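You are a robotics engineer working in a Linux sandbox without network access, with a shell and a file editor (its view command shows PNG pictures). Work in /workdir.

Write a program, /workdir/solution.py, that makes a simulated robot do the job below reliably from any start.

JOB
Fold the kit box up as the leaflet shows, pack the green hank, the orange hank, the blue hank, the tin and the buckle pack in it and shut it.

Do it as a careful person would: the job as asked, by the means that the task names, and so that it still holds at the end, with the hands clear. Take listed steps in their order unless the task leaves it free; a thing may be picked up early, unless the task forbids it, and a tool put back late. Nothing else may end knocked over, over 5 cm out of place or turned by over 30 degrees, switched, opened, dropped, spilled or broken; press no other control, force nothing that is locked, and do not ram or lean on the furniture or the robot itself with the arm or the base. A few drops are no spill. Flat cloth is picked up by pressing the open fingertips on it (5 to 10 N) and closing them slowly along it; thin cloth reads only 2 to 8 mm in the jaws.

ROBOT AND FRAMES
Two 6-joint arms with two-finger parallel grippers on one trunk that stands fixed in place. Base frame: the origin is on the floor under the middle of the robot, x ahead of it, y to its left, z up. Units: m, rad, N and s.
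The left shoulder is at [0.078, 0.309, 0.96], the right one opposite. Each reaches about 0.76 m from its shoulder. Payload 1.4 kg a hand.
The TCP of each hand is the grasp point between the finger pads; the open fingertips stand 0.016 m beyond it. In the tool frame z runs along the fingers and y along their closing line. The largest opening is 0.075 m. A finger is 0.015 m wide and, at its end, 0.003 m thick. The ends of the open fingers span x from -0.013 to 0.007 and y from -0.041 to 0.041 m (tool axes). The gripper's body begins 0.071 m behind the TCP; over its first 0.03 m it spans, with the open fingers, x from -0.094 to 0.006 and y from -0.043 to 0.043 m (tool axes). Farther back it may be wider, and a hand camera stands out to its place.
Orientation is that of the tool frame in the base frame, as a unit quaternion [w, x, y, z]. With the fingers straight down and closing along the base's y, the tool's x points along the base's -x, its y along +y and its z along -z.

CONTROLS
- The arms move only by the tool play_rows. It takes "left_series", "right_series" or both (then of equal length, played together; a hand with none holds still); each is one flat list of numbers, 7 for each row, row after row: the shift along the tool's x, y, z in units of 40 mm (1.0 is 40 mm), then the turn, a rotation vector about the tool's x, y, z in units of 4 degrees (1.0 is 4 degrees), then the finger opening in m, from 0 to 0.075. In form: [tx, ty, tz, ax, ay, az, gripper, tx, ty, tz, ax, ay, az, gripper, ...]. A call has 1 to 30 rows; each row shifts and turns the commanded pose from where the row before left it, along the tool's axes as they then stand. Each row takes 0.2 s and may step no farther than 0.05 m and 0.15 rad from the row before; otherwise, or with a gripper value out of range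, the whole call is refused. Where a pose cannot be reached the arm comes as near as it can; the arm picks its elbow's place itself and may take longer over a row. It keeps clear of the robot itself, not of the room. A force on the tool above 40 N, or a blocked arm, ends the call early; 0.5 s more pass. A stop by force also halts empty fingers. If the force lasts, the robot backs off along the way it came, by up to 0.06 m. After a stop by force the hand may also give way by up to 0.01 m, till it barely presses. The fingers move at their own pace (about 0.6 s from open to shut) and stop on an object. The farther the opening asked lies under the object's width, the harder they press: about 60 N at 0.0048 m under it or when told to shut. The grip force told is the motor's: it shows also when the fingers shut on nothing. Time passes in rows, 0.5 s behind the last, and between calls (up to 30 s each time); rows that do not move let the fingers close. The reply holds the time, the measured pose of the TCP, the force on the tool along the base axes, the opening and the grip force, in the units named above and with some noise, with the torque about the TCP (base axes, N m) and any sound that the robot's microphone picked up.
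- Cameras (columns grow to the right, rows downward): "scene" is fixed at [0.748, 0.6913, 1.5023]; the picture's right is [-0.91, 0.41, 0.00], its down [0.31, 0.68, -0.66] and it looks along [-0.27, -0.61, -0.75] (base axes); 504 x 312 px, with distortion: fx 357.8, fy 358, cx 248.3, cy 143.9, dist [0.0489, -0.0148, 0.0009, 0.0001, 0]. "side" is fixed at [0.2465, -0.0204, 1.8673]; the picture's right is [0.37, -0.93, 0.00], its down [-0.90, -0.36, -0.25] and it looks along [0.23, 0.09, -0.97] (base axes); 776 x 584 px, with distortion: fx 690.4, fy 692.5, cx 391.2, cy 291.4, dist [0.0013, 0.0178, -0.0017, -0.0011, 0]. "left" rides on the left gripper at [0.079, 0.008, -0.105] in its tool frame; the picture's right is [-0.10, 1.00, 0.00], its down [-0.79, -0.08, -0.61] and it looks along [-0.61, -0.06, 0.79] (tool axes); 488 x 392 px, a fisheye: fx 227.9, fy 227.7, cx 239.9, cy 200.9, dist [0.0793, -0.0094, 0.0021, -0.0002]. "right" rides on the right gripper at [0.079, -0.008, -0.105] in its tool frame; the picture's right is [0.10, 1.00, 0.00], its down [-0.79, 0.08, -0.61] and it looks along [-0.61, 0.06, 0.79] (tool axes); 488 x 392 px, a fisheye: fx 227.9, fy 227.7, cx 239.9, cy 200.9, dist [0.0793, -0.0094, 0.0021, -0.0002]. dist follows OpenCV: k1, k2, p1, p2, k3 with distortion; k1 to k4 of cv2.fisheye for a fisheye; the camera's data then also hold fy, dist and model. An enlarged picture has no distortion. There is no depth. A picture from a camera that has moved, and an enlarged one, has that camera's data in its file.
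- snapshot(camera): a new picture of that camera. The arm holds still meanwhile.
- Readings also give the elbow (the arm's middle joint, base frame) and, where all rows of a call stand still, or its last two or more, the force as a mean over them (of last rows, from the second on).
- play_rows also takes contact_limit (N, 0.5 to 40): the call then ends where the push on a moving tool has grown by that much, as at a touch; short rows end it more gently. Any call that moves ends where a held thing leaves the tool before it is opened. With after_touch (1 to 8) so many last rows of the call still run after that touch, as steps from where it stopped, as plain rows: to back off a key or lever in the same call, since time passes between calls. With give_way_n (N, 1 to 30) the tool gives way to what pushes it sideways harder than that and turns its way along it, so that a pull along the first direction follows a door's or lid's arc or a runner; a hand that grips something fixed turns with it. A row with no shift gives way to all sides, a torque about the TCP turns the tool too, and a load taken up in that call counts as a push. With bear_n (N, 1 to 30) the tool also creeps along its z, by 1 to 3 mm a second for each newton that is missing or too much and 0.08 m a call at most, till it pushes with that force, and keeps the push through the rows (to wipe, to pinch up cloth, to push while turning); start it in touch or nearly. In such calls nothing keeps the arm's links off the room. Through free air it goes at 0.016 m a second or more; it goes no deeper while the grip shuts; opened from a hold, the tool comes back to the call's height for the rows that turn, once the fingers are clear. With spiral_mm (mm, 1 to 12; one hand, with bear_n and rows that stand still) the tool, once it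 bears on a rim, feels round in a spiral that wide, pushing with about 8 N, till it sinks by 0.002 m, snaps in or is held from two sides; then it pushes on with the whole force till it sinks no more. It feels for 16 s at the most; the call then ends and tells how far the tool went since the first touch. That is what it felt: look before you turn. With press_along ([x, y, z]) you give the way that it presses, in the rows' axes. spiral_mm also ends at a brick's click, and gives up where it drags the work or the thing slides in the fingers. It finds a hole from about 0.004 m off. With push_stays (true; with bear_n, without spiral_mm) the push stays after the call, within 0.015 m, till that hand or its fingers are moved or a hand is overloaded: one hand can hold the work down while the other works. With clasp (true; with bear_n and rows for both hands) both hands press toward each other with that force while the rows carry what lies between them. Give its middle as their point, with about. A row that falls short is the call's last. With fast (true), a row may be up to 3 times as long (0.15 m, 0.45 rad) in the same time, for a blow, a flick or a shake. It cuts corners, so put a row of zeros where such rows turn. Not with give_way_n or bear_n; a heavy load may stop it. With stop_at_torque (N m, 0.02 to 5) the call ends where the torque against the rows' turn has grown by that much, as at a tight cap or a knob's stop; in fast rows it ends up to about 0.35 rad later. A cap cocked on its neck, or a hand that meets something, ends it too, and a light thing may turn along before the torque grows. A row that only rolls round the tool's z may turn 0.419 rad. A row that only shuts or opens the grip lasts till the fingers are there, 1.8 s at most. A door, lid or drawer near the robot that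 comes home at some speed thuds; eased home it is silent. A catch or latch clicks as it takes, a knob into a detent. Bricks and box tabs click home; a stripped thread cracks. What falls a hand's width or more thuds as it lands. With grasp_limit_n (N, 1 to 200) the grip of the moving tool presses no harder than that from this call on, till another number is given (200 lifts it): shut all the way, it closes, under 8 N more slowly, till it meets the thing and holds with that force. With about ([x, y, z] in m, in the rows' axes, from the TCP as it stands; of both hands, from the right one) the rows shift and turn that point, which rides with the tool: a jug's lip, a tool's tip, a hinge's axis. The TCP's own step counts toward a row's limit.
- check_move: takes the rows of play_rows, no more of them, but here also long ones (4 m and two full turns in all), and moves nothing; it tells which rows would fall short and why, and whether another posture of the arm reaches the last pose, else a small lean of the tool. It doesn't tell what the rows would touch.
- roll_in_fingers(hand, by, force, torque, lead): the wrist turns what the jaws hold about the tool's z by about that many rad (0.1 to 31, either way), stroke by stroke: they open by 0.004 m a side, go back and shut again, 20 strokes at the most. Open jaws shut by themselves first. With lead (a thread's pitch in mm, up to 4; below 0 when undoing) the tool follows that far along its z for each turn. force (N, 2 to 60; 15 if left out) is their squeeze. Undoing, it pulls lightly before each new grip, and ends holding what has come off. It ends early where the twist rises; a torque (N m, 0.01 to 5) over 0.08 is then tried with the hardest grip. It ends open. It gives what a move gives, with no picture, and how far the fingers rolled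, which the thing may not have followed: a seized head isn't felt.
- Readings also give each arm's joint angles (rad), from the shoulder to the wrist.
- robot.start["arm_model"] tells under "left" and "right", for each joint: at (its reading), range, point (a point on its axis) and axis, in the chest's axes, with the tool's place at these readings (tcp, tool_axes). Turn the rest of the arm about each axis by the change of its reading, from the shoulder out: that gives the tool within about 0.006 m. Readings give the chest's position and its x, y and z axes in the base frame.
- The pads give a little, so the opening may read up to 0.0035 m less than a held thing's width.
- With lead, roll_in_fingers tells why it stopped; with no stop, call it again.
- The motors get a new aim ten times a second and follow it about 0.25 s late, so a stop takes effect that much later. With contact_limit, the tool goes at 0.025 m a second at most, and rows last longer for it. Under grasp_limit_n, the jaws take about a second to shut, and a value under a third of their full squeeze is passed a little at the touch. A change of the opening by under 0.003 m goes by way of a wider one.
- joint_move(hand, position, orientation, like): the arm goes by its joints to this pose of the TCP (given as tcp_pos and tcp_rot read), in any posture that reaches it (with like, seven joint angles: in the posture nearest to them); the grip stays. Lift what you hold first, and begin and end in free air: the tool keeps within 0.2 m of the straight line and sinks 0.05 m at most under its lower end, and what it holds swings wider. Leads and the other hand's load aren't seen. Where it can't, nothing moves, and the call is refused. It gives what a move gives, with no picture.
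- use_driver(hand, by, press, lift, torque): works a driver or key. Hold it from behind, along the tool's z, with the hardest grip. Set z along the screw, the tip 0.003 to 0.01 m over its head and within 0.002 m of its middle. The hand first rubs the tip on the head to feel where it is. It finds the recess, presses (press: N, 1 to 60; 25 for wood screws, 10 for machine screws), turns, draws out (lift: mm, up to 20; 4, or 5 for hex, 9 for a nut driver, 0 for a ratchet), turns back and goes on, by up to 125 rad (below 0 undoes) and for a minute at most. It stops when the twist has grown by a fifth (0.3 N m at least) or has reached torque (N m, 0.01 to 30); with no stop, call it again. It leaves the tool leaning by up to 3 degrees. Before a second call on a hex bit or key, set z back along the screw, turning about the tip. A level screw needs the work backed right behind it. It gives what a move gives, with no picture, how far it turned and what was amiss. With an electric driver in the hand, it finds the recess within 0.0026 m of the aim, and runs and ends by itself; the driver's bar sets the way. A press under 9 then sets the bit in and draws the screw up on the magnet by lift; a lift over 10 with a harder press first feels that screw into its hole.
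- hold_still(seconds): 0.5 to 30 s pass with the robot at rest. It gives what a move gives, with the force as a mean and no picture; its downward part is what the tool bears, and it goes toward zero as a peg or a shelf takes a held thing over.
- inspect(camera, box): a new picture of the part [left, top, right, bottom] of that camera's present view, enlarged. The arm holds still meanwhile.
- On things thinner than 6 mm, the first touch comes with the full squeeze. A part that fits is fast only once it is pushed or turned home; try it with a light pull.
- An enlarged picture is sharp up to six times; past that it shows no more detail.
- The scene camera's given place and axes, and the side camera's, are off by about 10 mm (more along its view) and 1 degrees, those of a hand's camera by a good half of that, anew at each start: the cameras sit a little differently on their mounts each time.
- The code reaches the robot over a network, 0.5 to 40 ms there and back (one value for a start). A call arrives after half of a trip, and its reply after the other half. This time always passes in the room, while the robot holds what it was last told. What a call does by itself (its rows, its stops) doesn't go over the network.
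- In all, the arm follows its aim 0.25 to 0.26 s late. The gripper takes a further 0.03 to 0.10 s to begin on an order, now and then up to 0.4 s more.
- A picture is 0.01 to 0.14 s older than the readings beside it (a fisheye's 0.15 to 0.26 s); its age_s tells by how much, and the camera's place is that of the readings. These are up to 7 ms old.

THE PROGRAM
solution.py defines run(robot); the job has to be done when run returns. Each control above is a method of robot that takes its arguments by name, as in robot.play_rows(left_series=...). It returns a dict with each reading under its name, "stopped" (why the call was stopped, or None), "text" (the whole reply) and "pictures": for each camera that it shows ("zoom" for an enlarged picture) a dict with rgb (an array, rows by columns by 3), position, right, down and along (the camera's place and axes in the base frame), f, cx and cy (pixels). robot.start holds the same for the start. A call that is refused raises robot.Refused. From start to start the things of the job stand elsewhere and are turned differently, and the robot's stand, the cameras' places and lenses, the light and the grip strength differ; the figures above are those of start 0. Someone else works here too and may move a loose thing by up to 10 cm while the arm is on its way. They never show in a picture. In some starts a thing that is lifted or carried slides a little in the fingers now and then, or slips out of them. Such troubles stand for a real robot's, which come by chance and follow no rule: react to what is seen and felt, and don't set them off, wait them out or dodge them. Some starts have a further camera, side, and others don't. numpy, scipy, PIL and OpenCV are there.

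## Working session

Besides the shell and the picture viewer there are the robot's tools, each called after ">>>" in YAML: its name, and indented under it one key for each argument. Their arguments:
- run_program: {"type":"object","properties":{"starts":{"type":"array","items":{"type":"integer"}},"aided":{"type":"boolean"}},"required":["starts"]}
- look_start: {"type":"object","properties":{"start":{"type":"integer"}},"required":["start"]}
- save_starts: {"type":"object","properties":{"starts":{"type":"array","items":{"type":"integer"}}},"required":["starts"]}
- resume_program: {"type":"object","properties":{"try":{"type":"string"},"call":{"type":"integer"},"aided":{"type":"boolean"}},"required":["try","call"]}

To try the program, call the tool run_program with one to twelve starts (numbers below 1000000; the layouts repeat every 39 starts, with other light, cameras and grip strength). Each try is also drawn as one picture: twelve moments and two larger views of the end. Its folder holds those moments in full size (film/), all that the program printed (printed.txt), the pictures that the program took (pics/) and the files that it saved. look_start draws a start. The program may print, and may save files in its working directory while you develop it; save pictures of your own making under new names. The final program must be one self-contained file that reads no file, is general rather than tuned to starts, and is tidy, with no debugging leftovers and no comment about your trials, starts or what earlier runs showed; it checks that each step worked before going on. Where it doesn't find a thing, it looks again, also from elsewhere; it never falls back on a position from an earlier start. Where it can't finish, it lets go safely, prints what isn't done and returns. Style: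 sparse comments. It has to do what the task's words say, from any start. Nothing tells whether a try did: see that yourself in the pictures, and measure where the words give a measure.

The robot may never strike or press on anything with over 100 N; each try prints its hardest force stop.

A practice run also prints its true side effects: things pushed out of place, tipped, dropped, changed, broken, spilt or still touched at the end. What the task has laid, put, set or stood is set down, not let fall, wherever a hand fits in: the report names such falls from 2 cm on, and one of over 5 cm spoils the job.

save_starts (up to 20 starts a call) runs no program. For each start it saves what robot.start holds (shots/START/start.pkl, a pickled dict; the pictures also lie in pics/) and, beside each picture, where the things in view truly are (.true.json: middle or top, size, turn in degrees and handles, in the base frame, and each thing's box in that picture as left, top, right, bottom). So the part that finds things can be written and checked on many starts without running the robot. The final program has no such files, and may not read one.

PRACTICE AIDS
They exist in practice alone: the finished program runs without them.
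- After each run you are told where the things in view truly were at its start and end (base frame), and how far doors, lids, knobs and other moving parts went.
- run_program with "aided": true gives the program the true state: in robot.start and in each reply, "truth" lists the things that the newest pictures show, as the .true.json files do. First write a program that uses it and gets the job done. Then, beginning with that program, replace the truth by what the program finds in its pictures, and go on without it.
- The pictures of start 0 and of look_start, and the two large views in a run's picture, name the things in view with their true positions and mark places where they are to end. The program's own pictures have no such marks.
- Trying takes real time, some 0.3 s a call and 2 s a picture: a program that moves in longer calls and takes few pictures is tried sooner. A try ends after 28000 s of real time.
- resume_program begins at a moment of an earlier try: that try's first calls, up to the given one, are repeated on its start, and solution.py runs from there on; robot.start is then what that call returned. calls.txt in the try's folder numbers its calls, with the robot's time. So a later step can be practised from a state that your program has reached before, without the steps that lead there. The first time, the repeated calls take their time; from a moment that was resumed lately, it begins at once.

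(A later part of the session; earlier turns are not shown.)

```bash
cd /workdir; cat src/g_job.py
```

```text
# Views of the table for the left hand, mirrored for the right: place, turn inward, pitch and roll.
SURVEY = [((0.33, 0.32, 0.98), 0, 0, 0), ((0.41, 0.28, 1.0), 10, 38, 0), ((0.38, 0.2, 0.98), 40, 8, 0)]
SECOND_SURVEY = [((0.27, 0.3, 0.93), -20, 0, 0), ((0.44, 0.3, 0.96), -15, 22, 0), ((0.36, 0.16, 1.0), 10, 20, 0)]
CLOSE_VIEWS = [((0.46, 0.17, 0.86), 0, 28, 17), ((0.42, 0.16, 0.84), 75, 6, -17)]
# Where the things go in the box (mm), their length along its y.
SLOTS = {"tin": [(60, -32)], "buckle pack": [(60, 29)]}
LEAST_HELD = 0.012
TIN_LAST = sorted(THINGS, key=lambda name: name == "tin")
HANK_SLOTS = [(-66, 0), (-26, 0), (14, 0)]


def lump(name, place, floor=0.0):
    return turn(EZ, place.yaw), np.r_[place.xy, TABLE + floor + THINGS[name][2] / 2], THINGS[name] / 2


class Job(Folder):
    def __init__(self, robot):
        super().__init__(robot)
        self.leaflet, self.home, self.barred, self.tight = [], None, [], False
        self.things, self.packed, self.stocked = {}, {}, False

    def tour(self, stations, shift=np.zeros(3)):
        """Pictures from both hands at these stations."""
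        views = []
        for place, yaw, pitch, roll in stations:
            goals = {h: Key(np.array(place) * [1, s, 1] + shift,
                            turn(EZ, -s * yaw) @ expm(rad([s * roll, -pitch, 0])) @ DOWN, OPEN)
                     for h, s in zip(HANDS, (1, -1))}
            with suppress(Trouble):
                self.go(goals)
            views += [self.view(h) for h in HANDS]
        return views

    def cameras(self, views):
        return [self.world.camera(view)[0] for view in views]

    def locate_box(self, views, yaws):
        """Finds the box anywhere on the table; tells whether the pictures bear it out."""
        world, results = self.world, []
        places = find_card(self.cameras(views), world.angles(), yaws)
        turned = [place for place in places if abs(wrap(rad(place.yaw - places[0].yaw))) > 2]
        start = world.x, world.P
        for place in places[:1] + turned[:1]:
            world.x, world.P = start[0].copy(), start[1].copy()
            world.put([*place.xy, rad(place.yaw)], 0.02, 4)
            results.append((np.mean([world.fit(view) for view in views]), world.x, world.P))
        matched, *state = max(results, key=lambda result: result[0])
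        world.x, world.P = state if matched > 0.55 else start
        self.seen(views[-1], matched)
        return matched > 0.55

    def survey(self):
        views = []
        for stations in (SURVEY, SECOND_SURVEY):
            new = self.tour(stations)
            for view in new:
                self.world.see_fingertips(view)
            views += new
            if self.locate_box(views, range(0, 360, 4)):
                break
        else:
            raise Trouble("the box was not found")
        cameras = self.cameras(views)
        self.table = find_table(cameras, self.world.places())
        foot = find_leaflet(cameras, self.table, self.world.places())
        self.leaflet = [board(foot)] if foot.score > 0.25 else []
        (_, right), (_, left) = self.table
        self.furniture = self.leaflet + [(np.eye(3), np.array([0.5, y, 0]), np.array([1, 0.5, height])) for y, height in
                                         ((right - 0.5, 2), (left + 0.51, TABLE + 0.15), (left + 0.58, TABLE + 0.3))]
        for name in TIN_LAST:
            self.spot(name, cameras)
        self.home = self.best_place()
        log("table", self.table.ravel(), "leaflet", foot.xy, foot.yaw, "home", self.home, [(n[:4], round(float(p.score), 2), *p.xy.round(3).tolist()) for n, p in self.things.items()])

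    def floor(self, xy):
        """The height of the card, if any, that a thing at this place lies on."""
        places = {name: place for name, place in self.world.places().items() if name in ("base", "back wall", "lid")}
        return max(0, 1 - cast(places, np.r_[xy, TABLE + 1], np.r_[xy, TABLE][None])[1][0])

    def spot(self, name, cameras, near=None, floors=(0,)):
        """Looks for a thing near a place or all over the table, and notes where it lies."""
        bounds = self.table + [(0, 0.02), (0, -0.02)] if near is None else near[:2] + np.array([[-0.15], [0.15]])
        others = [block for other_name, block in self.loose.items() if other_name != name]
        places = [(find_thing(cameras, name, bounds, self.leaflet, others, floor), floor) for floor in floors]
        place = max((place._replace(score=place.score - 10 * max(0, abs(self.floor(place.xy) - floor) - 0.01))
                     for place, floor in places), key=lambda place: place.score)
        log("spot", name, round(float(place.score), 2), place.xy, place.yaw)
        expected = near is not None and norm(place.xy - near[:2]) < 0.015
        if place.score < (0.58 if name == "tin" else 0.45) - 0.12 * expected:
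            return False
        if name in self.things:
            place = place._replace(yaw=place.yaw + 180 * round((self.things[name].yaw - place.yaw) / 180))
        self.things[name], self.loose[name] = place, lump(name, place, self.floor(place.xy))
        return True

    def best_place(self):
        """Where the box is best worked on: in reach of both arms, on the table and clear of the rest."""
        now = self.world.place()
        straight = np.pi * round(now[2] / np.pi)
        outline = np.vstack([RINGS[name] @ R.T + t for name, (R, t) in fold(self.world.angles()).items()])
        inset, margin = (0.08, 0.012) if self.tight else (0.112, 0.03)

        def gap(blocks, places):
            return gaps(blocks, np.array([outline @ expm(EZ * yaw).T + (x, y, TABLE) for x, y, yaw in places]), 0)

        def awkward(place):
            miss = (place - [0.41, -0.04 * np.cos(straight), straight]) / [0.03, 0.05, rad(10)]
            tried = sum((abs(place - barred) < (0.014, 0.05, rad(8))).all() for barred in self.barred)
            inward = max(0, self.table[0, 0] + inset - place[0]) / 0.002
            return miss @ miss + inward + max(0, place[0] - 0.415) / 0.008 + 5 * tried

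        best = np.inf, now
        grid = itertools.product(np.arange(0.33, 0.465, 0.005), np.arange(-0.12, 0.125, 0.02), rad(np.arange(-12, 13, 3)))
        for place in sorted(np.array(list(grid)) + [0, 0, straight], key=awkward):
            if awkward(place) > best[0]:
                break
            cost = awkward(place) + max(0, margin - gap(self.leaflet, [place])[0]) / 0.001
            if cost < best[0]:
                near = gap(self.loose.values(), np.linspace(now, place, 6)[1:])
                cost += max(0, 0.005 - near.min()) / 0.006 + max(0, 0.035 - near[-1]) / 0.025
                best = min(best, (cost, place), key=lambda entry: entry[0])
        return best[1]

    def handles(self):
        """The ways to pinch a standing wall, each with its cost."""
        def side(name, y, flip, lean):
            (R, t), s = self.world.places()[name], np.sign(PANELS[name].pivot[0])
            tool = self.world.frame()[0] @ turn(EX, lean) @ axes(-EZ, flip * EX)
            return fingertip(R @ mm([s * 133, y, 1.5]) + t, tool, 0.04)

        def inner(x, flip, lean, slope):
            return self.lift_keys(x, flip, lean, slope)[1]._replace(width=np.interp(slope, (52, 64), (0.06, OPEN)))

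        found = [(abs(y) / 100 + abs(lean) / 40, partial(side, name, y, flip, lean))
                 for name in SIDES if self.angle(name) > 65
                 for y in (0, -35, 35) for flip in (1, -1) for lean in (0, -20, 20)]
        if self.angle("front wall") < 15 and self.bent() > 22:
            found += [(0.5 + abs(x) / 100 + abs(lean) / 40 + slope / 100, partial(inner, x, flip, lean, slope))
                      for x in (0, -45, 45) for flip in (1, -1) for lean in (0, -15, 15, -28, 28) for slope in (52, 64)]
        return found

    def slide_keys(self, handle, goal):
        (R, t), grip, keys = self.world.frame(), handle(), []
        for place in np.linspace(self.world.place(), goal, 4):
            B, b = self.world.frame(place)
            keys.append(Key(B @ R.T @ (grip.p - t) + b, B @ R.T @ grip.R, 0.0))
        last = keys[-1]._replace(width=grip.width)
        return [backed(grip, 0.055), grip, *keys, last, backed(last, 0.055)]

    def slide(self):
        """Pinches a standing wall and slides the box by it to its working place."""
        now = self.world.place()
        plans = [Plan(cost + 4 * (1 - share), hand, partial(self.slide_keys, handle, now + share * (self.home - now)))
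                 for cost, handle in self.handles() for hand in HANDS for share in (1, 0.5)]
        plan = self.choose(plans, self.obstacles(), "a wall to move the box by")
        hand = plan.hand
        log("slide", hand, plan.cost, plan.keys.args[0].args, plan.keys.args[1])
        self.go({hand: plan.keys()[0], other(hand): self.parked(other(hand))})
        self.check(hand)
        keys, (R, t) = plan.keys(), self.world.frame()
        with self.touching(hand):
            self.move(hand, keys[1:3], 0.08, rest=4, grasp_limit_n=40)
            if self.opening(hand) > 0.001:
                p, A = self.pose(hand)
                self.move(hand, keys[3:6], 0.08, 0.3, rest=1)
                self.settle(hand, 0.004)
                self.trace("slid", hand)
                q, B = self.pose(hand)
                spin = logm(B @ A.T)[2]
                self.world.put([*(q + expm(EZ * spin) @ (t - p))[:2], self.world.place()[2] + spin], 0.008, 3)
                self.move(hand, [keys[6], *keys[6:]], 0.1, rest=2)
            else:
                self.shunned += self.chosen
                self.move(hand, [keys[1], keys[1], keys[0]], 0.1, rest=2)
        for name in (*FRONT[1:], *SIDES):
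            self.world.unsettle(name, 4 if self.angle(name) > 3 else 0)
        self.look(hand)
        self.trace("placed", hand)

    def off_place(self):
        """How far the box is from its working place; 1 is near enough."""
        return (abs(self.world.place() - self.home) / (0.009, 0.025, rad(4))).max()

    def centre(self, slack):
        if self.off_place() > slack * (1 + 2 * (self.angle("lid") > 20)) and self.handles():
            self.lift_hands()
            for _ in range(3):
                self.slide()
                if self.off_place() <= 1:
                    break

    def lift_hands(self):
        for hand in HANDS:
            if self.push[hand].any():
                self.let_go(hand)

    def leave(self):
        self.free_hands()
        with suppress(Trouble):
            self.go({hand: self.parked(hand) for hand in HANDS})

    def recover(self):
        """Frees both hands and finds the box anew."""
        self.free_hands()
        self.laden.clear()
        for name, angle in self.world.angles().items():
            self.world.unsettle(name, 8 if angle > 5 else 2)
        yaws = deg(self.world.place()[2]) + np.arange(-60, 61, 4)
        if not any(self.locate_box(self.tour(stations), yaws) for stations in (SURVEY[::2], SECOND_SURVEY)):
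            raise Lost("the box was not found again")

    def achieve(self, what, done, act, tries, slack=2.5):
        """Repeats a step until the box shows that it is done."""
        self.shunned, self.barred = [], []
        for _ in range(tries):
            if done():
                return
            before, self.chosen = np.array(list(self.world.angles().values())), []
            try:
                self.centre(slack)
                act()
            except Moved:
                continue
            except Barred as why:
                log("TROUBLE", what, why)
            except OutOfReach as why:
                log("TROUBLE", what, why)
                if self.off_place() <= 1:
                    self.tight = not self.tight
                    self.barred.append(self.world.place())
                self.home, slack = self.best_place(), 1
            except Trouble as why:
                log("TROUBLE", what, why)
                self.recover()
            if (list(self.world.angles().values()) - before).max() < 8:
                self.shunned += self.chosen
        if not done():
            raise Trouble(f"could not {what}")

    def calibrate(self):
        x, y, yaw = self.world.place()
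        for view in self.tour(CLOSE_VIEWS, np.array([min(0, x - 0.41), y + 0.07 * np.cos(yaw), 0])):
            self.world.see_fingertips(view)
            self.seen(view, self.world.fit(view))

    def raise_wall(self, name, enough, goal):
        """Lifts a flat wall until it can be pushed, and folds it so far over that it springs back to its place."""
        folds = []

        def act():
            if self.angle(name) < 20:
                return self.lift_edge(name)
            last = folds[-1] + np.clip((enough + 3 - self.angle(name)) / 0.6, 3, 14) if folds else goal
            felt = self.overfold(name, min(last, goal + 4 if name in SIDES else 176), 25, name in SIDES)
            folds.append(max(felt, goal - 4) if name in SIDES else last)

        self.achieve(f"raise the {name}", lambda: self.angle(name) > enough - 2 * max(0, len(folds) - 1), act, 12, 1.7)
        self.trace("KEEP " + name, None)

    def fold_ear(self, name):
        self.achieve(f"fold the {name} in", lambda: self.angle(name) > 86,
                     lambda: (self.twist_ear if self.angle(name) < 18 else self.sweep_ear)(name), 8)
        self.trace("KEEP " + name, None)

    def bend_inner_wall(self):
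        strokes = []

        def act():
            strokes.append("inner wall" if self.bent() > 6 else "wall top")
            self.lift_edge(strokes[-1])

        self.calibrate()
        self.achieve("bend the inner wall", lambda: self.bent() > 33 - len(strokes), act, 9, np.inf)
        self.trace("KEEP bent", None)

    def raise_sides(self):
        for name in SIDES[::-1 if np.cos(self.home[2]) > 0 else 1]:
            self.raise_wall(name, 85, 151)

    def fold_ears(self):
        for name in EARS:
            self.fold_ear(name)

    def close_front(self):
        nudged, rebend = set(), itertools.cycle((False, True))

        def act():
            # An ear of a side that leans out stands in the way of the inner wall.
            leaning = [name for name in SIDES if self.angle(name) < 85 and name not in nudged]
            if leaning:
                self.overfold(leaning[0], 100, 3)
                nudged.add(leaning[0])
            elif self.angle("front wall") < 24:
                self.lift_front()
                self.trace("KEEP lifted", None)
            else:
                self.roll_front(next(rebend) and self.bent() > 70)
                nudged.clear()

        self.clicked = False
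        self.achieve("close the front wall", lambda: self.clicked and self.angle("front wall") > 80, act, 12)
        self.trace("KEEP tray", None)

    def fold_lid(self):
        def act():
            # An ear that has come out again would jam the back wall.
            ear = min(EARS[2:], key=self.angle)
            if self.angle(ear) < 82:
                self.sweep_ear(ear)
            else:
                self.raise_lid()

        for name in WINGS:
            self.raise_wall(name, 89, 172)
        self.raise_wall("flap", 47, 94)
        self.achieve("raise the lid", lambda: self.angle("back wall") + self.angle("lid") > 13, act, 7, 1.7)
        self.trace("KEEP raised", None)

    def grip_key(self, name, point, yaw, flip, pitch, shift, skew=0, roll=0):
        """The open fingers down to the floor on both sides of a thing that lies at this point."""
        R = turn(EZ, yaw + skew) @ turn(EX, roll) @ turn(EY, pitch) @ axes(-EZ, flip * EY)
        width = min(OPEN, THINGS[name][1] + 0.026 + abs(skew) / 3000)
        return fingertip(point + turn(EZ, yaw) @ [shift, 0, 0.002 + width / 2 * abs(np.sin(rad(roll)))], R, width)

    def pick_keys(self, name, spin, *style):
        place = self.things[name]
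        grip = self.grip_key(name, np.r_[place.xy, TABLE + self.floor(place.xy)], place.yaw + spin, *style)
        return [raised(grip, 0.12), grip, backed(grip, 0.06), raised(grip, 0.06)]

    def put_keys(self, name, slot, spin, *style):
        grip = self.grip_key(name, self.at(*slot, 2), deg(self.world.place()[2]) + spin, *style)
        grip = grip._replace(width=THINGS[name][1] + 0.011)
        return [raised(grip, 0.09), grip]

    def pick_plans(self, name):
        tin, hank = name == "tin", "hank" in name
        for style in itertools.product(range(0, 180, 30) if tin else (0,), (1, -1), (0, -15, 15, -28, 28, -40, 40),
                                       (0, -0.018, 0.018) if hank else (0,), (0,) if tin else (0, -15, 15, -30, 30),
                                       (0, -12, 12, -24, 24)):
            pitch, shift, skew, roll = style[2:]
            cost = abs(pitch) / 30 + abs(shift) / 0.02 + (skew / 20) ** 2 + (roll / 13) ** 2
            yield from (Plan(cost, hand, partial(self.pick_keys, name, *style)) for hand in HANDS)

    def best_put(self, name, hand, flip, pitch, shift):
        """The best way to set down a thing that is held so; the hand may stand a little straighter than it did."""
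        hank, taken = "hank" in name, [slot for other_name, slot in self.packed.items() if other_name != name]
        puts = [Plan(i / 10 + abs(np.cos(rad(spin))) / 2 + abs(turned) / 12 + eased / (8 if hank else 16), hand,
                     partial(self.put_keys, name, slot, spin + turned, flip, pitch - np.sign(pitch) * eased, shift))
                for i, slot in enumerate(SLOTS.get(name, HANK_SLOTS)) if slot not in taken
                for spin in range(90, 450, 180 if hank else 90)
                for turned in ((0, -8, 8) if hank else (0, -20, 20)) for eased in (0, 12, 24)[:3 - hank] if eased <= abs(pitch)]
        return next(self.ranked(puts, self.blocks("base", *SIDES, *EARS)), (None,))[0]

    def pack_plans(self, name):
        """The best way to pick a thing up that lets the same hand set it down in a free slot."""
        places, best, best_put = self.world.places(), (np.inf, None, None), cache(partial(self.best_put, name))
        others = [block for other_name, block in self.loose.items() if other_name != name]
        walls = others + slabs({n: place for n, place in places.items() if n not in ("base", "back wall", "lid")})
        for pick, _ in self.ranked(self.pick_plans(name), [TABLE_TOP, *others, *slabs(places)]):
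            if pick.cost > best[0]:
                break
            grip, put = pick.keys()[1], best_put(pick.hand, *pick.keys.args[2:5])
            fingers = hand_spheres(grip.width)[-FINGERS:]
            crowding = max(0, 0.006 - gaps(walls, (grip.p + fingers[:, :3] @ grip.R.T)[None], fingers[:, 3])[0])
            if put:
                best = min(best, (pick.cost + put.cost + crowding / 0.004, pick, put), key=lambda entry: entry[0])
        if best[1] is None:
            raise OutOfReach(f"no way to reach the {name}")
        return self.adopt(best[1]), best[2]

    def search(self, name):
        views = []
        for stations in (SURVEY, SECOND_SURVEY):
            views += self.tour(stations)
            self.look(views[-1]["hand"], views[-1])
            if self.spot(name, self.cameras(views), None, (0, 0.025, 0.05)):
                return
        self.forget(name)
        raise Trouble(f"the {name} was not found")

    def forget(self, name):
        self.things.pop(name, None)
        self.loose.pop(name, None)

    def in_tray(self, name, slack):
        """Whether a thing lies in the tray, clear of where the wings and the flap come down."""
        (R, t), (B, middle, half) = self.world.frame(), self.loose[name]
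        reach = half[:2] if name == "tin" else abs((R.T @ B)[:2, :2]) @ half[:2]
        log("in tray", name, (R.T @ (middle - t) * 1000).round(), reach * 1000)
        return (abs((R.T @ (middle - t))[:2] - mm([0, 3])) + reach < mm([94, 71]) + slack).all()

    def set_down(self, hand, key):
        held = key._replace(width=0.0)
        self.move(hand, [raised(held, 0.04)], 0.1, rest=1)
        self.settle(hand, 0.003)
        self.move(hand, landing(held, 3), 0.08, rest=2)
        self.trace("down", hand)
        self.move(hand, [key, key, key, raised(key, 0.03), raised(key, 0.11)], 0.1, rest=2)
        self.laden.discard(hand)

    def pick_up(self, name, pick):
        """Looks at a thing from above, grips and lifts it; gives the key of the grip."""
        hand, before = pick.hand, self.things[name]
        goals = {hand: pick.keys()[0], other(hand): self.parked(other(hand))}
        self.go(goals)
        if not self.spot(name, self.cameras([self.view(hand)]), before.xy, {0, round(self.floor(before.xy), 2)}):
            self.search(name)
            self.go(goals)
        if norm(self.things[name].xy - before.xy) > 0.02 or abs(self.things[name].yaw - before.yaw) > 20:
            raise Moved(f"the {name} has moved")
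        _, grip, above, lifted = pick.keys()
        self.move(hand, [above, backed(grip, 0.028)], rest=1)
        self.settle(hand, 0.003)
        self.move(hand, landing(grip, 1.5), 0.08, rest=1)
        self.move(hand, [grip._replace(width=0.0)], rest=6, grasp_limit_n=22)
        for _ in range(5):
            if self.reply[hand + "_grip_force"] < 13:
                self.wait(0.5)
        self.trace("grip", hand)
        if not LEAST_HELD < self.opening(hand) < THINGS[name][1] + 0.01:
            self.move(hand, [grip, grip, grip, above], rest=2)
            raise Moved(f"the {name} was missed")
        self.forget(name)
        self.laden.add(hand)
        self.move(hand, [lifted._replace(width=0.0)], 0.1)
        self.still_held(hand, name)
        return grip

    def still_held(self, hand, name):
        if self.opening(hand) < LEAST_HELD:
            self.laden.discard(hand)
            raise Moved(f"the {name} has slipped out")

    def fetch(self, name):
        """Takes a thing to a free slot, or back to where it lay if that fails."""
        if name not in self.things:
            self.search(name)
        pick, put = self.pack_plans(name)
        hand = pick.hand
        log("pack", name, hand, round(pick.cost, 2), pick.keys.args[1:], round(put.cost, 2), put.keys.args[1:])
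        grip = self.pick_up(name, pick)
        try:
            self.go({hand: put.keys()[0]._replace(width=0.0)}, 1)
            self.check(hand)
        except Trouble:
            if self.opening(hand) > LEAST_HELD:
                self.go({hand: raised(grip, 0.06)._replace(width=0.0)}, 1)
                self.set_down(hand, grip)
            raise
        self.trace("carried", hand)
        self.still_held(hand, name)
        self.set_down(hand, put.keys()[1])
        self.world.loosen(0.004, 1.5)
        self.packed[name] = put.keys.args[1]
        self.trace("KEEP " + name, None)

    def take_stock(self, tries):
        """Looks into the tray; what does not lie well in it counts as not packed."""
        views = []
        for hand in sorted(HANDS, key=lambda hand: norm(self.pose(hand)[0] - self.at(0, 0, 0))):
            self.go({hand: self.overlook(hand, 0, 160), other(hand): self.parked(other(hand))})
            views.append(self.look(hand))
            good = [name for name in TIN_LAST if self.spot(name, self.cameras(views), self.at(0, 0, 0), (CARD,))
                    and self.in_tray(name, 0.002 * tries[name])]
            if len(good) == len(THINGS):
                break
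        for name in good:
            self.forget(name)
        self.packed = {name: self.packed[name] for name in good}
        self.stocked = len(good) == len(THINGS)

    def pack(self):
        tries = dict.fromkeys(THINGS, -1)

        def act():
            missing = [name for name in THINGS if name not in self.packed]
            if not missing:
                return self.take_stock(tries)
            name = min(missing, key=lambda name: (tries[name] + 1) // 2)
            tries[name] += 1
            self.fetch(name)

        self.lift_hands()
        self.achieve("pack the things", lambda: self.stocked, act, 24, 3)
        self.trace("KEEP packed", None)

    def shut(self):
        self.achieve("shut the lid", lambda: self.angle("back wall") + self.angle("lid") > 171, self.shut_lid, 5, 1.7)


def run(robot):
    job = Job(robot)
    steps = [("find the box", job.survey), ("bend the inner wall", job.bend_inner_wall),
             ("raise the sides", job.raise_sides), ("fold the ears in", job.fold_ears),
             ("close the front wall", job.close_front), ("fold the wings and the flap", job.fold_lid),
             ("pack the things", job.pack), ("shut the lid", job.shut)]
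    for i, (_, step) in enumerate(steps):
        try:
            step()
        except Trouble as why:
            print(f"Not done: {', '.join(what for what, _ in steps[i:])} ({why}).")
            break
    else:
        print("The box is folded, packed and shut.")
    job.leave()
```

```bash
cd /workdir; sed -n 300,361p src/c_world.py; sed -n 1,30p src/d_rig.py; cat src/c_x_scene.py
```

```text
            weight = norm(b - a, axis=1) * sample(free, (a + b)[None] / 2)[0]
            return area + weight @ (np.minimum(step / 0.14, 1) - 0.5)

        scores = np.convolve(np.pad([score(angle) for angle in angles], 1, "edge"), [0.25, 0.5, 0.25], "valid")
        best = angles[scores.argmax()]
        return best, scores.max() - scores[abs(angles - best) > 15].max()

    def fit(self, view):
        """Fits the card to a hand picture, searching wider if need be; gives the share of its outline that matched."""
        best = self.fitted(view, 0)
        if best[0] < 0.8:
            bent = abs(self.x[BOX + 3:]) > rad(3)
            wide = self.fitted(view, np.r_[np.zeros(6), 0.008, 0.008, rad(3), rad(5) * bent])
            best = wide if wide[0] > best[0] + 0.08 else best
        if best[0] > 0.5:
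            self.x, self.P = best[1:]
        return best[0]

    def fitted(self, view, doubt):
        image = balanced(view)
        brown, light = image[..., 0] - image[..., 2], image.mean(2)
        first, H = self.camera(view)
        clear = uncovered(first, *view["arm"]) & past_fingers(first, image)
        H = np.vstack([H, np.eye(len(self.x))[BOX:]])
        noise = np.diag(np.square([0.0006] * 3 + [0.0025] * 3 + [1e-5] * (len(H) - 6)))
        S = H @ self.P @ H.T + noise + np.eye(len(H)) * doubt ** 2
        d = self.search(first, S, (card_map(image) * clear)[::2, ::2])
        jump = np.r_[np.zeros(BOX), d[6:]] ** 2
        P = self.P + np.diag(np.where(jump > 4 * self.P.diagonal(), jump, 0))
        S = H @ P @ H.T + noise
        prior = np.linalg.inv(S)
        for reach in (8, 6, 4, 3, 2, 2):
            pixels, normal, J = self.linearised(*self.varied(first, d))
            if len(J) < 25:
                return 0, self.x, self.P
            offset, found = find_edges(brown, light, pixels, normal, reach)
            seen = sample(clear * np.float32(1), pixels[None])[0] > 0.9
            step = np.zeros(len(d))
            for _ in range(4):
                miss = offset - J @ step
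                weight = found * seen / (1 + (miss / (0.3 * reach)) ** 2) / (0.5 * reach) ** 2
                information = J.T @ (J * weight[:, None]) + prior
                step = np.linalg.solve(information, J.T @ (weight * offset) - prior @ d)
            d = d + step
        matched = found & seen & (abs(miss) < 1)
        share = matched.sum() / max(50, (matched | seen & (sample(light, pixels[None])[0] > 0.3)).sum())
        gain = P @ H.T @ prior
        P -= gain @ (S - np.linalg.inv(information)) @ gain.T
        return share, self.x + gain @ d, (P + P.T) / 2


def find_edges(brown, light, pixels, normal, reach):
    """How far along each normal the card gives way to the table, and whether it does."""
    steps = np.arange(-reach - 4, reach + 4.01, 0.5)
    lines = pixels[:, None] + steps[None, :, None] * normal[:, None]
    B, L = cv2.GaussianBlur(sample(brown, lines), (9, 1), 1.6), sample(light, lines)
    before, after = B[:, 1:-15], B[:, 15:-1]
    drop = (B[:, 6:-10] - B[:, 10:-6]) * ((L[:, 15:-1] > 0.45) & (before > 0.1) & (after < 0.6 * before)) + 1e-6
    best = (drop * (1 - 0.3 * (steps[8:-8] / reach) ** 2)).argmax(1)
    k, i = best.clip(1, drop.shape[1] - 2), np.arange(len(best))
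    a, b, c = drop[i, k - 1], drop[i, k], drop[i, k + 1]
    return steps[k + 8] + 0.5 * np.clip(0.5 * (a - c) / (a - 2 * b + c - 1e-9), -1, 1), (b > 0.04) & (best == k)


# An aim for a hand: the TCP's true pose, the opening, and the force and torque that the tool is to exert.
Key = namedtuple("Key", "p R width push", defaults=(None, np.zeros(6)))
STIFFNESS = np.array([80, 80, 80, 10, 10, 10.0])
FRICTION_LAG = np.array([0.005, 0.014, 0.009, 0.006, 0.008, 0.008])
DOWN = axes(-EZ, EY)
TABLE_TOP = (np.eye(3), EZ * (TABLE - 0.5), np.array([2, 2, 0.5]))
TRUNK = [(np.eye(3), np.array([0, 0, 0.86]), np.array([0.158, 0.45, 0.06]))]
TRUNK += [(np.eye(3), np.array([0.06, y, 1]), np.array([0.075, 0.06, 0.12])) for y in (-0.3, 0.3)]
FOREARM, FINGERS = 7, 6


def other(hand):
    return HANDS[hand == "left"]


def between(a, b, step=0.06):
    return np.linspace(a, b, int(abs(b - a).max() / step) + 2)


def sphere_gap(ours, theirs):
    """The least gap between two sets of spheres, at any of their poses."""
    (a, r), (b, s) = ours, theirs
    return (cdist(a.reshape(-1, 3), b.reshape(-1, 3)) - np.tile(r, len(a))[:, None] - np.tile(s, len(b))).min()


class Rig:
    """Moves the arms along joint paths, leading the soft joints by their friction and by the force wanted."""



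# Length, width and height of the things to pack.
THINGS = {"green hank": mm([93, 28, 20]), "orange hank": mm([93, 28, 20]), "blue hank": mm([93, 28, 20]),
          "tin": mm([41, 41, 18]), "buckle pack": mm([52, 36, 18])}
LEAFLET, LEAFLET_LEAN = mm([410, 290]), 25
WORKTOP = np.array([[0.16, -0.72], [0.9, 0.72]])
Place = namedtuple("Place", "score xy yaw")


def hues(image):
    """For each coloured thing, where a balanced picture shows its colour."""
    r, g, b = np.moveaxis(image + 0.01, 2, 0)
    return {"green hank": (g > 0.97 * r) & (g > 1.2 * b) & (g < 0.55), "blue hank": (b > 1.35 * r) & (b > 1.25 * g),
            "orange hank": (r > 1.55 * g) & (g > 1.45 * b), "buckle pack": (r > 1.6 * g) & (g < 1.3 * b)}


def board(foot):
    """The leaflet as a block, from the place of its foot."""
    R = turn(EZ, foot.yaw) @ turn(EY, LEAFLET_LEAN)
    return R, np.r_[foot.xy, TABLE] + R @ [0.02, 0, LEAFLET[1] / 2], np.r_[0.02, LEAFLET / 2]


def veil(camera, block, margin):
    """The pixels that a block hides."""
    R, middle, half = block
    corners = np.array(list(itertools.product((-1, 1), repeat=3))) * (half + margin) @ R.T + middle
    points = np.vstack([np.linspace(a, b, 6) for a, b in itertools.combinations(corners, 2)])
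    pixels = project(camera, points[unit(points - camera["position"]) @ camera["along"] > 0.1])
    mask = np.zeros(camera["rgb"].shape[:2], np.uint8)
    if len(pixels) > 2:
        cv2.fillConvexPoly(mask, cv2.convexHull(pixels.clip(-9999, 9999).astype(np.int32)), 1)
    return mask


def past_fingers(camera, image):
    """The pixels that the camera's own hand leaves free."""
    spheres = hand_spheres(camera.get("opening", OPEN))
    spheres = spheres[spheres[:, 0] < 0]
    near = uncovered(placed(camera, camera["mount"], camera["axes"]), spheres[:, :3], spheres[:, 3] * 1.7 + 0.002) == 0
    dark = (image.mean(2) < 0.62) & (np.ptp(image, axis=2) < 0.1) & ~hues(image)["green hank"]
    return 1 - cv2.dilate((near & dark).astype(np.uint8), np.ones((9, 9), np.uint8))


class Chart:
    """Hand pictures redrawn from above on a level plane; rows run along x."""

    def __init__(self, cameras, bounds, cell, height, blocks=()):
        self.low, self.cell = np.array(bounds[0]), cell
        self.x, self.y = (np.arange(low, high, cell) for low, high in zip(*bounds))
        self.points = np.dstack(np.meshgrid(self.x, self.y, TABLE + height, indexing="ij"))
        self.images, self.seen = [], []
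        for camera in cameras:
            image = balanced(camera)
            clear = uncovered(camera, *camera["arm"]) & past_fingers(camera, image)
            for block in blocks:
                clear &= 1 - veil(camera, block, 0.012)
            rays, pixels = unit(self.points - camera["position"]), project(camera, self.points)
            self.images.append(sample(image, pixels))
            self.seen.append((sample(clear * np.float32(1), pixels) > 0.9) & (rays @ camera["along"] > 0.55))
            self.seen[-1] = self.seen[-1] * np.float32(rays[..., 2] ** 2)

    def mean(self, feature):
        """A feature's mean over the pictures that show each cell, the steep views counting most."""
        return sum(feature(image) * seen for image, seen in zip(self.images, self.seen)) / (sum(self.seen) + 0.02)

    def cells(self, points):
        return (np.asarray(points)[..., :2] - self.low) / self.cell

    def covered(self, places, margin):
        """The cells under the card, and within a margin of it."""
        mask = np.zeros(self.points.shape[:2], np.uint8)
        for name, (R, t) in places.items():
            cv2.fillPoly(mask, [self.cells(RINGS[name] @ R.T + t)[:, ::-1].round().astype(np.int32)], 1)
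        return cv2.distanceTransform(1 - mask, cv2.DIST_L2, 3) * self.cell <= margin

    def match(self, labels, pattern, reach, yaws):
        """The places at which a pattern, given as weights at points in its own frame, fits best for each yaw."""
        steps = np.arange(-int(reach / self.cell), int(reach / self.cell) + 1) * self.cell
        grid, found = np.dstack(np.meshgrid(steps, steps, indexing="ij")), []
        for yaw in yaws:
            kernel = pattern(grid @ turn(EZ, yaw)[:2, :2]).astype(np.float32)
            scores = cv2.filter2D(labels.astype(np.float32), -1, kernel, borderType=cv2.BORDER_CONSTANT)
            i, j = np.unravel_index(scores.argmax(), scores.shape)
            found.append(Place(scores[i, j] / kernel[kernel > 0].sum(), np.array([self.x[i], self.y[j]]), yaw))
        return sorted(found, key=lambda place: -place.score)


def find_card(cameras, angles, yaws):
    """The likely places of the box, best first."""
    plan = Chart([], [(-0.4, -0.4), (0.4, 0.4)], 0.004, 0)
    shape = plan.covered(fold(angles), 0) * np.float32(1.5) - 0.5 * plan.covered(fold(angles), 0.025)
    chart = Chart(cameras, WORKTOP - [(0.06, 0), (0, 0)], 0.006, CARD)
    return chart.match(chart.mean(card_map), lambda p: sample(shape.astype(np.float32), plan.cells(p)[..., ::-1]),
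                       0.38, yaws)


def find_table(cameras, places):
    """The table's front right and back left corners: the first steps in colour that run all along it."""
    chart, bounds = Chart(cameras, WORKTOP, 0.003, 0), WORKTOP.copy()
    seen = (sum(chart.seen) > 0.1) & ~chart.covered(places, 0.02)

    def edge(axis, band, places, order):
        def step(image):
            image = cv2.GaussianBlur(image, (0, 0), 1)
            return abs(np.roll(image, 2, axis) - np.roll(image, -2, axis)).max(2) / (image.max(2) + 0.05)

        steps = cv2.dilate(np.moveaxis(chart.mean(step), axis, 0), np.ones((3, 1), np.uint8))[:, band]
        known = np.moveaxis(seen, axis, 0)[:, band]
        strength = np.array([np.percentile(row[k], 20) if k.sum() > 50 else 0 for row, k in zip(steps, known)])
        for i in order:
            if strength[i] > 0.05 and strength[i] >= strength[max(0, i - 3):i + 4].max():
                return places[i]
        return places[order[-1]]

    band = (chart.x > 0.34) & (chart.x < 0.75)
    bounds[0, 1] = edge(1, band, chart.y, np.flatnonzero(chart.y < -0.35)[:2:-1])
    bounds[1, 1] = edge(1, band, chart.y, np.flatnonzero(chart.y > 0.35)[:-3])
    band = (chart.y > bounds[0, 1]) & (chart.y < bounds[1, 1])
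    bounds[0, 0] = edge(0, band, chart.x, np.flatnonzero(chart.x < 0.42)[:2:-1])
    return bounds


def find_leaflet(cameras, table, places):
    """The place of the leaflet's foot: a thin dark line on the table, with drawings of the card behind it."""
    chart = Chart(cameras, [(0.42, table[0, 1] + 0.03), (1.0, table[1, 1] - 0.03)], 0.003, 0)

    def line(image):
        light = cv2.GaussianBlur(image.mean(2), (0, 0), 1)
        before = np.roll(light, 6, 0)
        return ((np.minimum(before, np.roll(light, -4, 0)) - light) * 8 * (before > 0.7)).clip(0, 1)

    def pattern(p):
        return (abs(p[..., 0]) < 0.004) * np.sign(LEAFLET[0] / 2 - abs(p[..., 1])) * (abs(p[..., 1]) < 0.25)

    free = ~chart.covered(places, 0.012)
    drawn = (chart.mean(lambda image: card_map(image) > 0) > 0.6) & free
    near = cv2.distanceTransform((~drawn).astype(np.uint8), cv2.DIST_L2, 3) * chart.cell < 0.13
    return chart.match(chart.mean(line) * (free & near), pattern, 0.25, np.arange(-30, 31, 2))[0]


def find_thing(cameras, name, bounds, blocks, others, floor):
    """The place of a thing: by its colour, or for the tin by the round rim of its lid, apart from the others."""
    length, width, height = THINGS[name]
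    if name == "tin":
        return find_rim(Chart(cameras, bounds, 0.002, floor + height, blocks), width / 2, others)

    def pattern(p):
        along, across = abs(p[..., 0]), abs(p[..., 1])
        if "hank" in name:
            beyond = np.hypot(np.maximum(along - (length - width) / 2, 0), across) - width / 2
            return (beyond < 0) * (along > 0.013) - 0.5 * (beyond > 0.002) * (beyond < 0.012)
        beyond = np.maximum(along - length / 2, across - width / 2)
        return (beyond < 0) - 0.5 * (beyond > 0.002) * (beyond < 0.012)

    chart = Chart(cameras, bounds, 0.002, floor + 0.55 * height, blocks)
    labels = chart.mean(lambda image: hues(image)[name] * 1.25 - 0.25)
    best = chart.match(labels, pattern, 0.06, range(0, 180, 15))[0]
    return chart.match(labels, pattern, 0.06, best.yaw + np.arange(-9, 10, 3))[0]


def find_rim(chart, radius, others):
    ways = rad(np.arange(0, 360, 15))
    ways = np.c_[np.cos(ways), np.sin(ways)]

    def rim(image):
        light = cv2.GaussianBlur(image.mean(2), (0, 0), 0.6)
        slope, shifts = np.dstack(np.gradient(light)), (ways * radius / chart.cell).round().astype(int)
        grey = (np.ptp(image, axis=2) < 0.12) & (light > 0.35)
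        fits = [np.roll((abs(slope @ way) - abs(slope @ (way[::-1] * [1, -1])) / 2).clip(-0.02, 0.04), -shift, (0, 1))
                for way, shift in zip(ways, shifts)]
        cord = sum(mask for name, mask in hues(image).items() if "hank" in name)
        plain = (cv2.blur(grey * np.float32(1), (13, 13)) > 0.8) & (cv2.blur(cord.astype(np.float32), (19, 19)) < 0.08)
        return np.mean(fits, 0) / 0.04 * plain

    chart.seen = [cv2.erode(seen, np.ones((15, 15), np.uint8)) for seen in chart.seen]
    free = gaps(others, chart.points.reshape(-1, 1, 3), radius / 2).reshape(chart.points.shape[:2]) > 0
    return chart.match(chart.mean(rim) * free, lambda p: norm(p, axis=2) < 0.003, 0.004, [0])[0]
```

```bash
cd /workdir; cat dev/h.py dev/res.py dev/fullrun.py dev/off.py dev/ed.py; cat dev/pre.py 2>/dev/null; cat LAST 2>/dev/null; cat dev/last.py
```

```text
# development harness: logging, checkpoints
import sys,os,pickle,glob,time
exec(open('/workdir/dev/lib.py').read())
import types; sys.modules['job']=types.ModuleType('job'); Place.__module__='job'; sys.modules['job'].Place=Place
LOG=open('log.txt','a') if 'runs' in os.getcwd() else sys.stdout
def log(*a): print(*a,file=LOG,flush=True)
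def save(path,rgb): cv2.imwrite(path,np.ascontiguousarray(rgb[...,::-1]))
def draw(c,places,k=1,col=(0,255,0)):
    im=cv2.resize(c['rgb'],None,fx=k,fy=k,interpolation=cv2.INTER_CUBIC)
    for n,(R,t) in places.items():
        P=np.c_[PANELS[n].outline,np.full(len(PANELS[n].outline),CARD/2)]@R.T+t
        Q=np.concatenate([np.linspace(a,b,8) for a,b in zip(P,np.roll(P,-1,0))])
        u=(project(c,Q)+.5)*k-.5
        cv2.polylines(im,[np.round(u*16).clip(-1e6,1e6).astype(np.int32)],True,col,1,cv2.LINE_AA,4)
    return im
def truth(g):
    T=g.reply.get('truth') or []
    return {t['name'][8:]:round(t['now']) for t in T if 'now' in t and t['name'].startswith('kit') and abs(t['now'])>.6},[(*t['centre'][:2],t['yaw'],t['tilt']) for t in T if t['name']=='kit box']
f1=lambda v:' '.join('%.0f'%x for x in v)
def state(g,tag,hs=HANDS):
    R0,t0=g.world.frame(); out=['%.0f'%g.reply['t'],tag]; o=np.array([0,0,TIP])
    for h in hs:
        p,R=g.pose(h); a,B=g.world.tool(h,g.aim[h])
        out+=[h[0].upper(),'tip',f1(R0.T@(p+R@o-t0)*1e3),'| miss',f1(R0.T@(a+B@o-p-R@o)*1e3),'| F',f1(R0.T@np.array(g.reply[h+'_contact_force'])),'| w %.1f g %.0f'%(g.opening(h)*1e3,g.reply[h+'_grip_force'])]
    if os.path.exists('/workdir/JE'): out+=['je',deg(g.sent(hs[0])-g.q[hs[0]]).round(1)]
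    out+=[l for l in g.reply['text'].split('\n') if not l.startswith(('left','right','chest','t:'))]
    if 'truth' in g.reply: out+=truth(g)
    log(*out)
def keep(g,tag=''):
    os.makedirs('st',exist_ok=True); d={k:v for k,v in g.__dict__.items() if k not in('robot','world','arms','reply')}
    pickle.dump((d,g.world.x,g.world.P,g.robot.start.get('arm_model')),open('st/%.1f.pkl'%g.reply['t'],'wb')); log('keep',tag,'t',g.reply['t'],'call',getattr(g.robot,'n','?'))
class Count:
    def __init__(s,robot,n): s.robot=robot; s.start=robot.start; s.Refused=robot.Refused; s.n=n; s.t=robot.start['t']
    def __getattr__(s,name):
        f=getattr(s.robot,name)
        def call(**k):
            r=f(**k); s.n+=1; return r
        return call
def resume(robot,run,cls,n=0):
    f=min(glob.glob(f'/workdir/runs/{run if run[-1]==chr(47) else run+chr(42)}/st/*.pkl'),key=lambda x:abs(float(os.path.basename(x)[:-4])-robot.start['t'])); log('from',f,robot.start['t'])
    d,x,P,m=pickle.load(open(f,'rb')); robot.start['arm_model']=m; robot.start.setdefault('chest position',[0,0,.96])
    g=cls(Count(robot,n)); g.__dict__.update(d); g.world.x,g.world.P=x,P; return g
NS=[0]
def show(g,v,k=1):
    NS[0]+=1; os.makedirs('my',exist_ok=True); save('my/%03d.png'%NS[0],draw(g.world.camera(v)[0],g.world.places(),k))
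    pickle.dump((v,g.world.x,g.world.P,g.reply.get('truth'),getattr(g.world,'prior',None)),open('my/%03d.pkl'%NS[0],'wb'))
def peek(g,at,half=50,cam='side'):
    c=pickle.load(open('/workdir/shots/%d/start.pkl'%int(os.getcwd().split('start')[-1].split('_')[0]),'rb'))['pictures'][cam]; R0,t0=g.world.frame()
    u=project(c,R0@mm(at)+t0); H,W=c['rgb'].shape[:2]; hy=half*H/W; x=np.clip(u[0],half,W-half); y=np.clip(u[1],hy,H-hy)
    z=g.robot.inspect(camera=cam,box=[int(x-half),int(y-hy),int(x+half),int(y+hy)])['pictures']['zoom']
    NS[0]+=1; os.makedirs('my',exist_ok=True); save('my/%03d.png'%NS[0],z['rgb'])
_fit=World.fit
def _fit2(w,v): w.prior=(w.x.copy(),w.P.copy()); return _fit(w,v)
World.fit=_fit2
class Dev(Job):
    def go(s,goals,*a):
        super().go(goals,*a); s.record(goals)
    def record(s,goals):
        with open('arrivals.txt','a') as f:
            for h in goals: print(s.reply['t'],HANDS.index(h),*np.r_[s.aim[h],s.lead[h],s.q[h]].round(4),file=f)
    def seen(s,v,m): show(s,v); log('  look',NS[0],v['hand'],'%.2f'%m,{k:round(a) for k,a in s.world.angles().items() if abs(a)>1},s.world.x[BOX:BOX+3]*[1e3,1e3,57.3])
    def trace(s,tag,h,*a):
        if a and isinstance(a[0],Stroke): k=a[0]; log('  stroke',k.name,'flip',k.flip,'lean',k.lean,'tilt',k.tilt,'along',k.along,'pin %.1f shut %.1f'%(k.pin*1e3,k.shut*1e3))
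        if tag.startswith('KEEP'):
            if 'truth' in s.robot.start: full(s,tag)
            return keep(s,tag)
        state(s,tag,[h] if h else HANDS)
def calib(g,b):
    w=g.world; w.x[BOX:BOX+3]=b
    for k,(p,yaw,pitch,roll) in enumerate([([.36,.2,.95],35,0,0),([.46,.17,.86],0,28,17),([.42,.16,.84],75,6,-17)]):
        g.go({h:Key(np.array(p)*[1,sg,1]+[0,.03,0],turn(EZ,-sg*yaw)@expm(rad([sg*roll,-pitch,0]))@DOWN,OPEN) for h,sg in zip(HANDS,(1,-1))})
        for h in HANDS:
            v=g.view(h); w.see_fingertips(v); g.seen(v,w.fit(v))
def zoomhand(g,h,box=(150,120,330,260)):
    z=g.robot.inspect(camera=h,box=list(box))['pictures']['zoom']; NS[0]+=1; os.makedirs('my',exist_ok=True); save('my/%03d.png'%NS[0],z['rgb'])
def spy(g,h,c,at,half=40):
    R0,t0=g.world.frame(); u=project(c,R0@mm(at)+t0); x=np.clip(u[0],half,488-half); y=np.clip(u[1],half*.7,392-half*.7); zoomhand(g,h,[int(x-half),int(y-half*.7),int(x+half),int(y+half*.7)])
def bk(g,tip,z,y,w=0.,F=(0,0,0)):
    R0,t0=g.world.frame(); return fingertip(R0@mm(tip)+t0,R0@axes(np.array(z,float),np.array(y,float)),w,R0@np.array(F,float))
class Null:
    def __init__(s,r): s.start=r.start; s.Refused=r.Refused
    def __getattr__(s,n): return lambda **k:{**s.start,'stopped':None,'text':''}
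def full(g,tag,cam='side'):
    r=g.robot.snapshot(camera=cam); NS[0]+=1; os.makedirs('my',exist_ok=True); save('my/%03d.png'%NS[0],r['pictures'][cam]['rgb'])
    if 'truth' in r: g.reply['truth']=r['truth']
    state(g,tag)

def attempt(g,*steps):
    import traceback
    try:
        for n in steps: getattr(g,n)()
        log('ALL DONE')
    except Trouble as e: log('GAVE UP',e)
    except Exception: log(traceback.format_exc())
    g.leave(); full(g,'end','scene')
STEPS=('survey','bend_inner_wall','raise_sides','fold_ears','close_front','fold_lid','pack','shut')
exec(open('/workdir/dev/h.py').read())
NEXT={'bent':2,'side':2,'ear':3,'lifted':4,'tray':5,'wing':5,'flap':5,'raised':6,'hank':6,'tin':6,'pack':6,'packed':7}
def run(robot):
    import re
    st=os.getcwd().split('start')[-1].split('_')[0].split('/')[0]; t=robot.start['t']; best=None
    for f in glob.glob(f'/workdir/runs/*_start{st}/log.txt'):
        for m in re.finditer(r'^keep KEEP (.*) t ([\d.]+) call (\d+)',open(f).read(),re.M):
            e=(abs(float(m[2])-t),-NEXT.get(m[1].split()[-1],0),f.split('/')[-2],m[1],int(m[3]))
            best=min(best or e,e)
    log('resume',best); g=resume(robot,best[2]+'/',Dev,best[4])
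    if os.path.exists('/workdir/dev/pre.py'): exec(open('/workdir/dev/pre.py').read(),{**globals(),'g':g})
    k=-best[1]; last=int(open('/workdir/LAST').read()) if os.path.exists('/workdir/LAST') else 8
    attempt(g,*STEPS[k:max(last,k+1)])
exec(open('/workdir/dev/h.py').read())
def run(robot):
    attempt(Dev(Count(robot,0)),*STEPS)
# offline: a Job from a checkpoint, for planning checks.  g=load('090_start36',404)
exec(open('/workdir/dev/vb.py').read()); exec(open('/workdir/dev/mock.py').read())
def load(run,t,cls=Job):
    n=int(run.split('start')[1])%39
    f=min(glob.glob(f'/workdir/runs/{run}/st/*.pkl'),key=lambda x:abs(float(os.path.basename(x)[:-4])-t))
    d,x,P,mod=pickle.load(open(f,'rb')); m=Mock(n); m.start['arm_model']=mod
    g=cls(Count(m,0)); g.__dict__.update(d); g.world.x,g.world.P=x,P; m.g=g
    for h in HANDS: m.pose[h]=g.arms[h].fk(g.sent(h))
    return g
class F:
    def __init__(s,n): s.p='/workdir/src/'+n+'.py'; s.s=open(s.p).read()
    def rep(s,a,b):
        assert s.s.count(a)==1,(a,s.s.count(a)); s.s=s.s.replace(a,b); return s
    def cut(s,a,b,new):
        assert s.s.count(a)==1,(a,s.s.count(a)); i=s.s.index(a); j=s.s.index(b,i); s.s=s.s[:i]+new+s.s[j:]; return s
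    def __enter__(s): return s
    def __exit__(s,t,*a):
        if t is None: open(s.p,'w').write(s.s)
import sys,glob,os; sys.path.insert(0,'/workdir/dev')
from base import *
a=sys.argv[1:]; d=sorted(glob.glob('/workdir/runs/'+os.environ.get('R','')+'*'))[-1]; print(d)
if os.path.exists(d+'/log.txt') and not os.environ.get('Q'): print(open(d+'/log.txt').read()[-7000:])
f=sorted(glob.glob(d+'/my/*.png'))
if a: f=eval('f[%s]'%a[0])
if os.path.exists('/workdir/pics/a.png'): os.remove('/workdir/pics/a.png')
if f: sheet([cv2.imread(x)[...,::-1] for x in f],int(a[1]) if len(a)>1 else 4,'/workdir/pics/a.png',float(a[2]) if len(a)>2 else 1)
```

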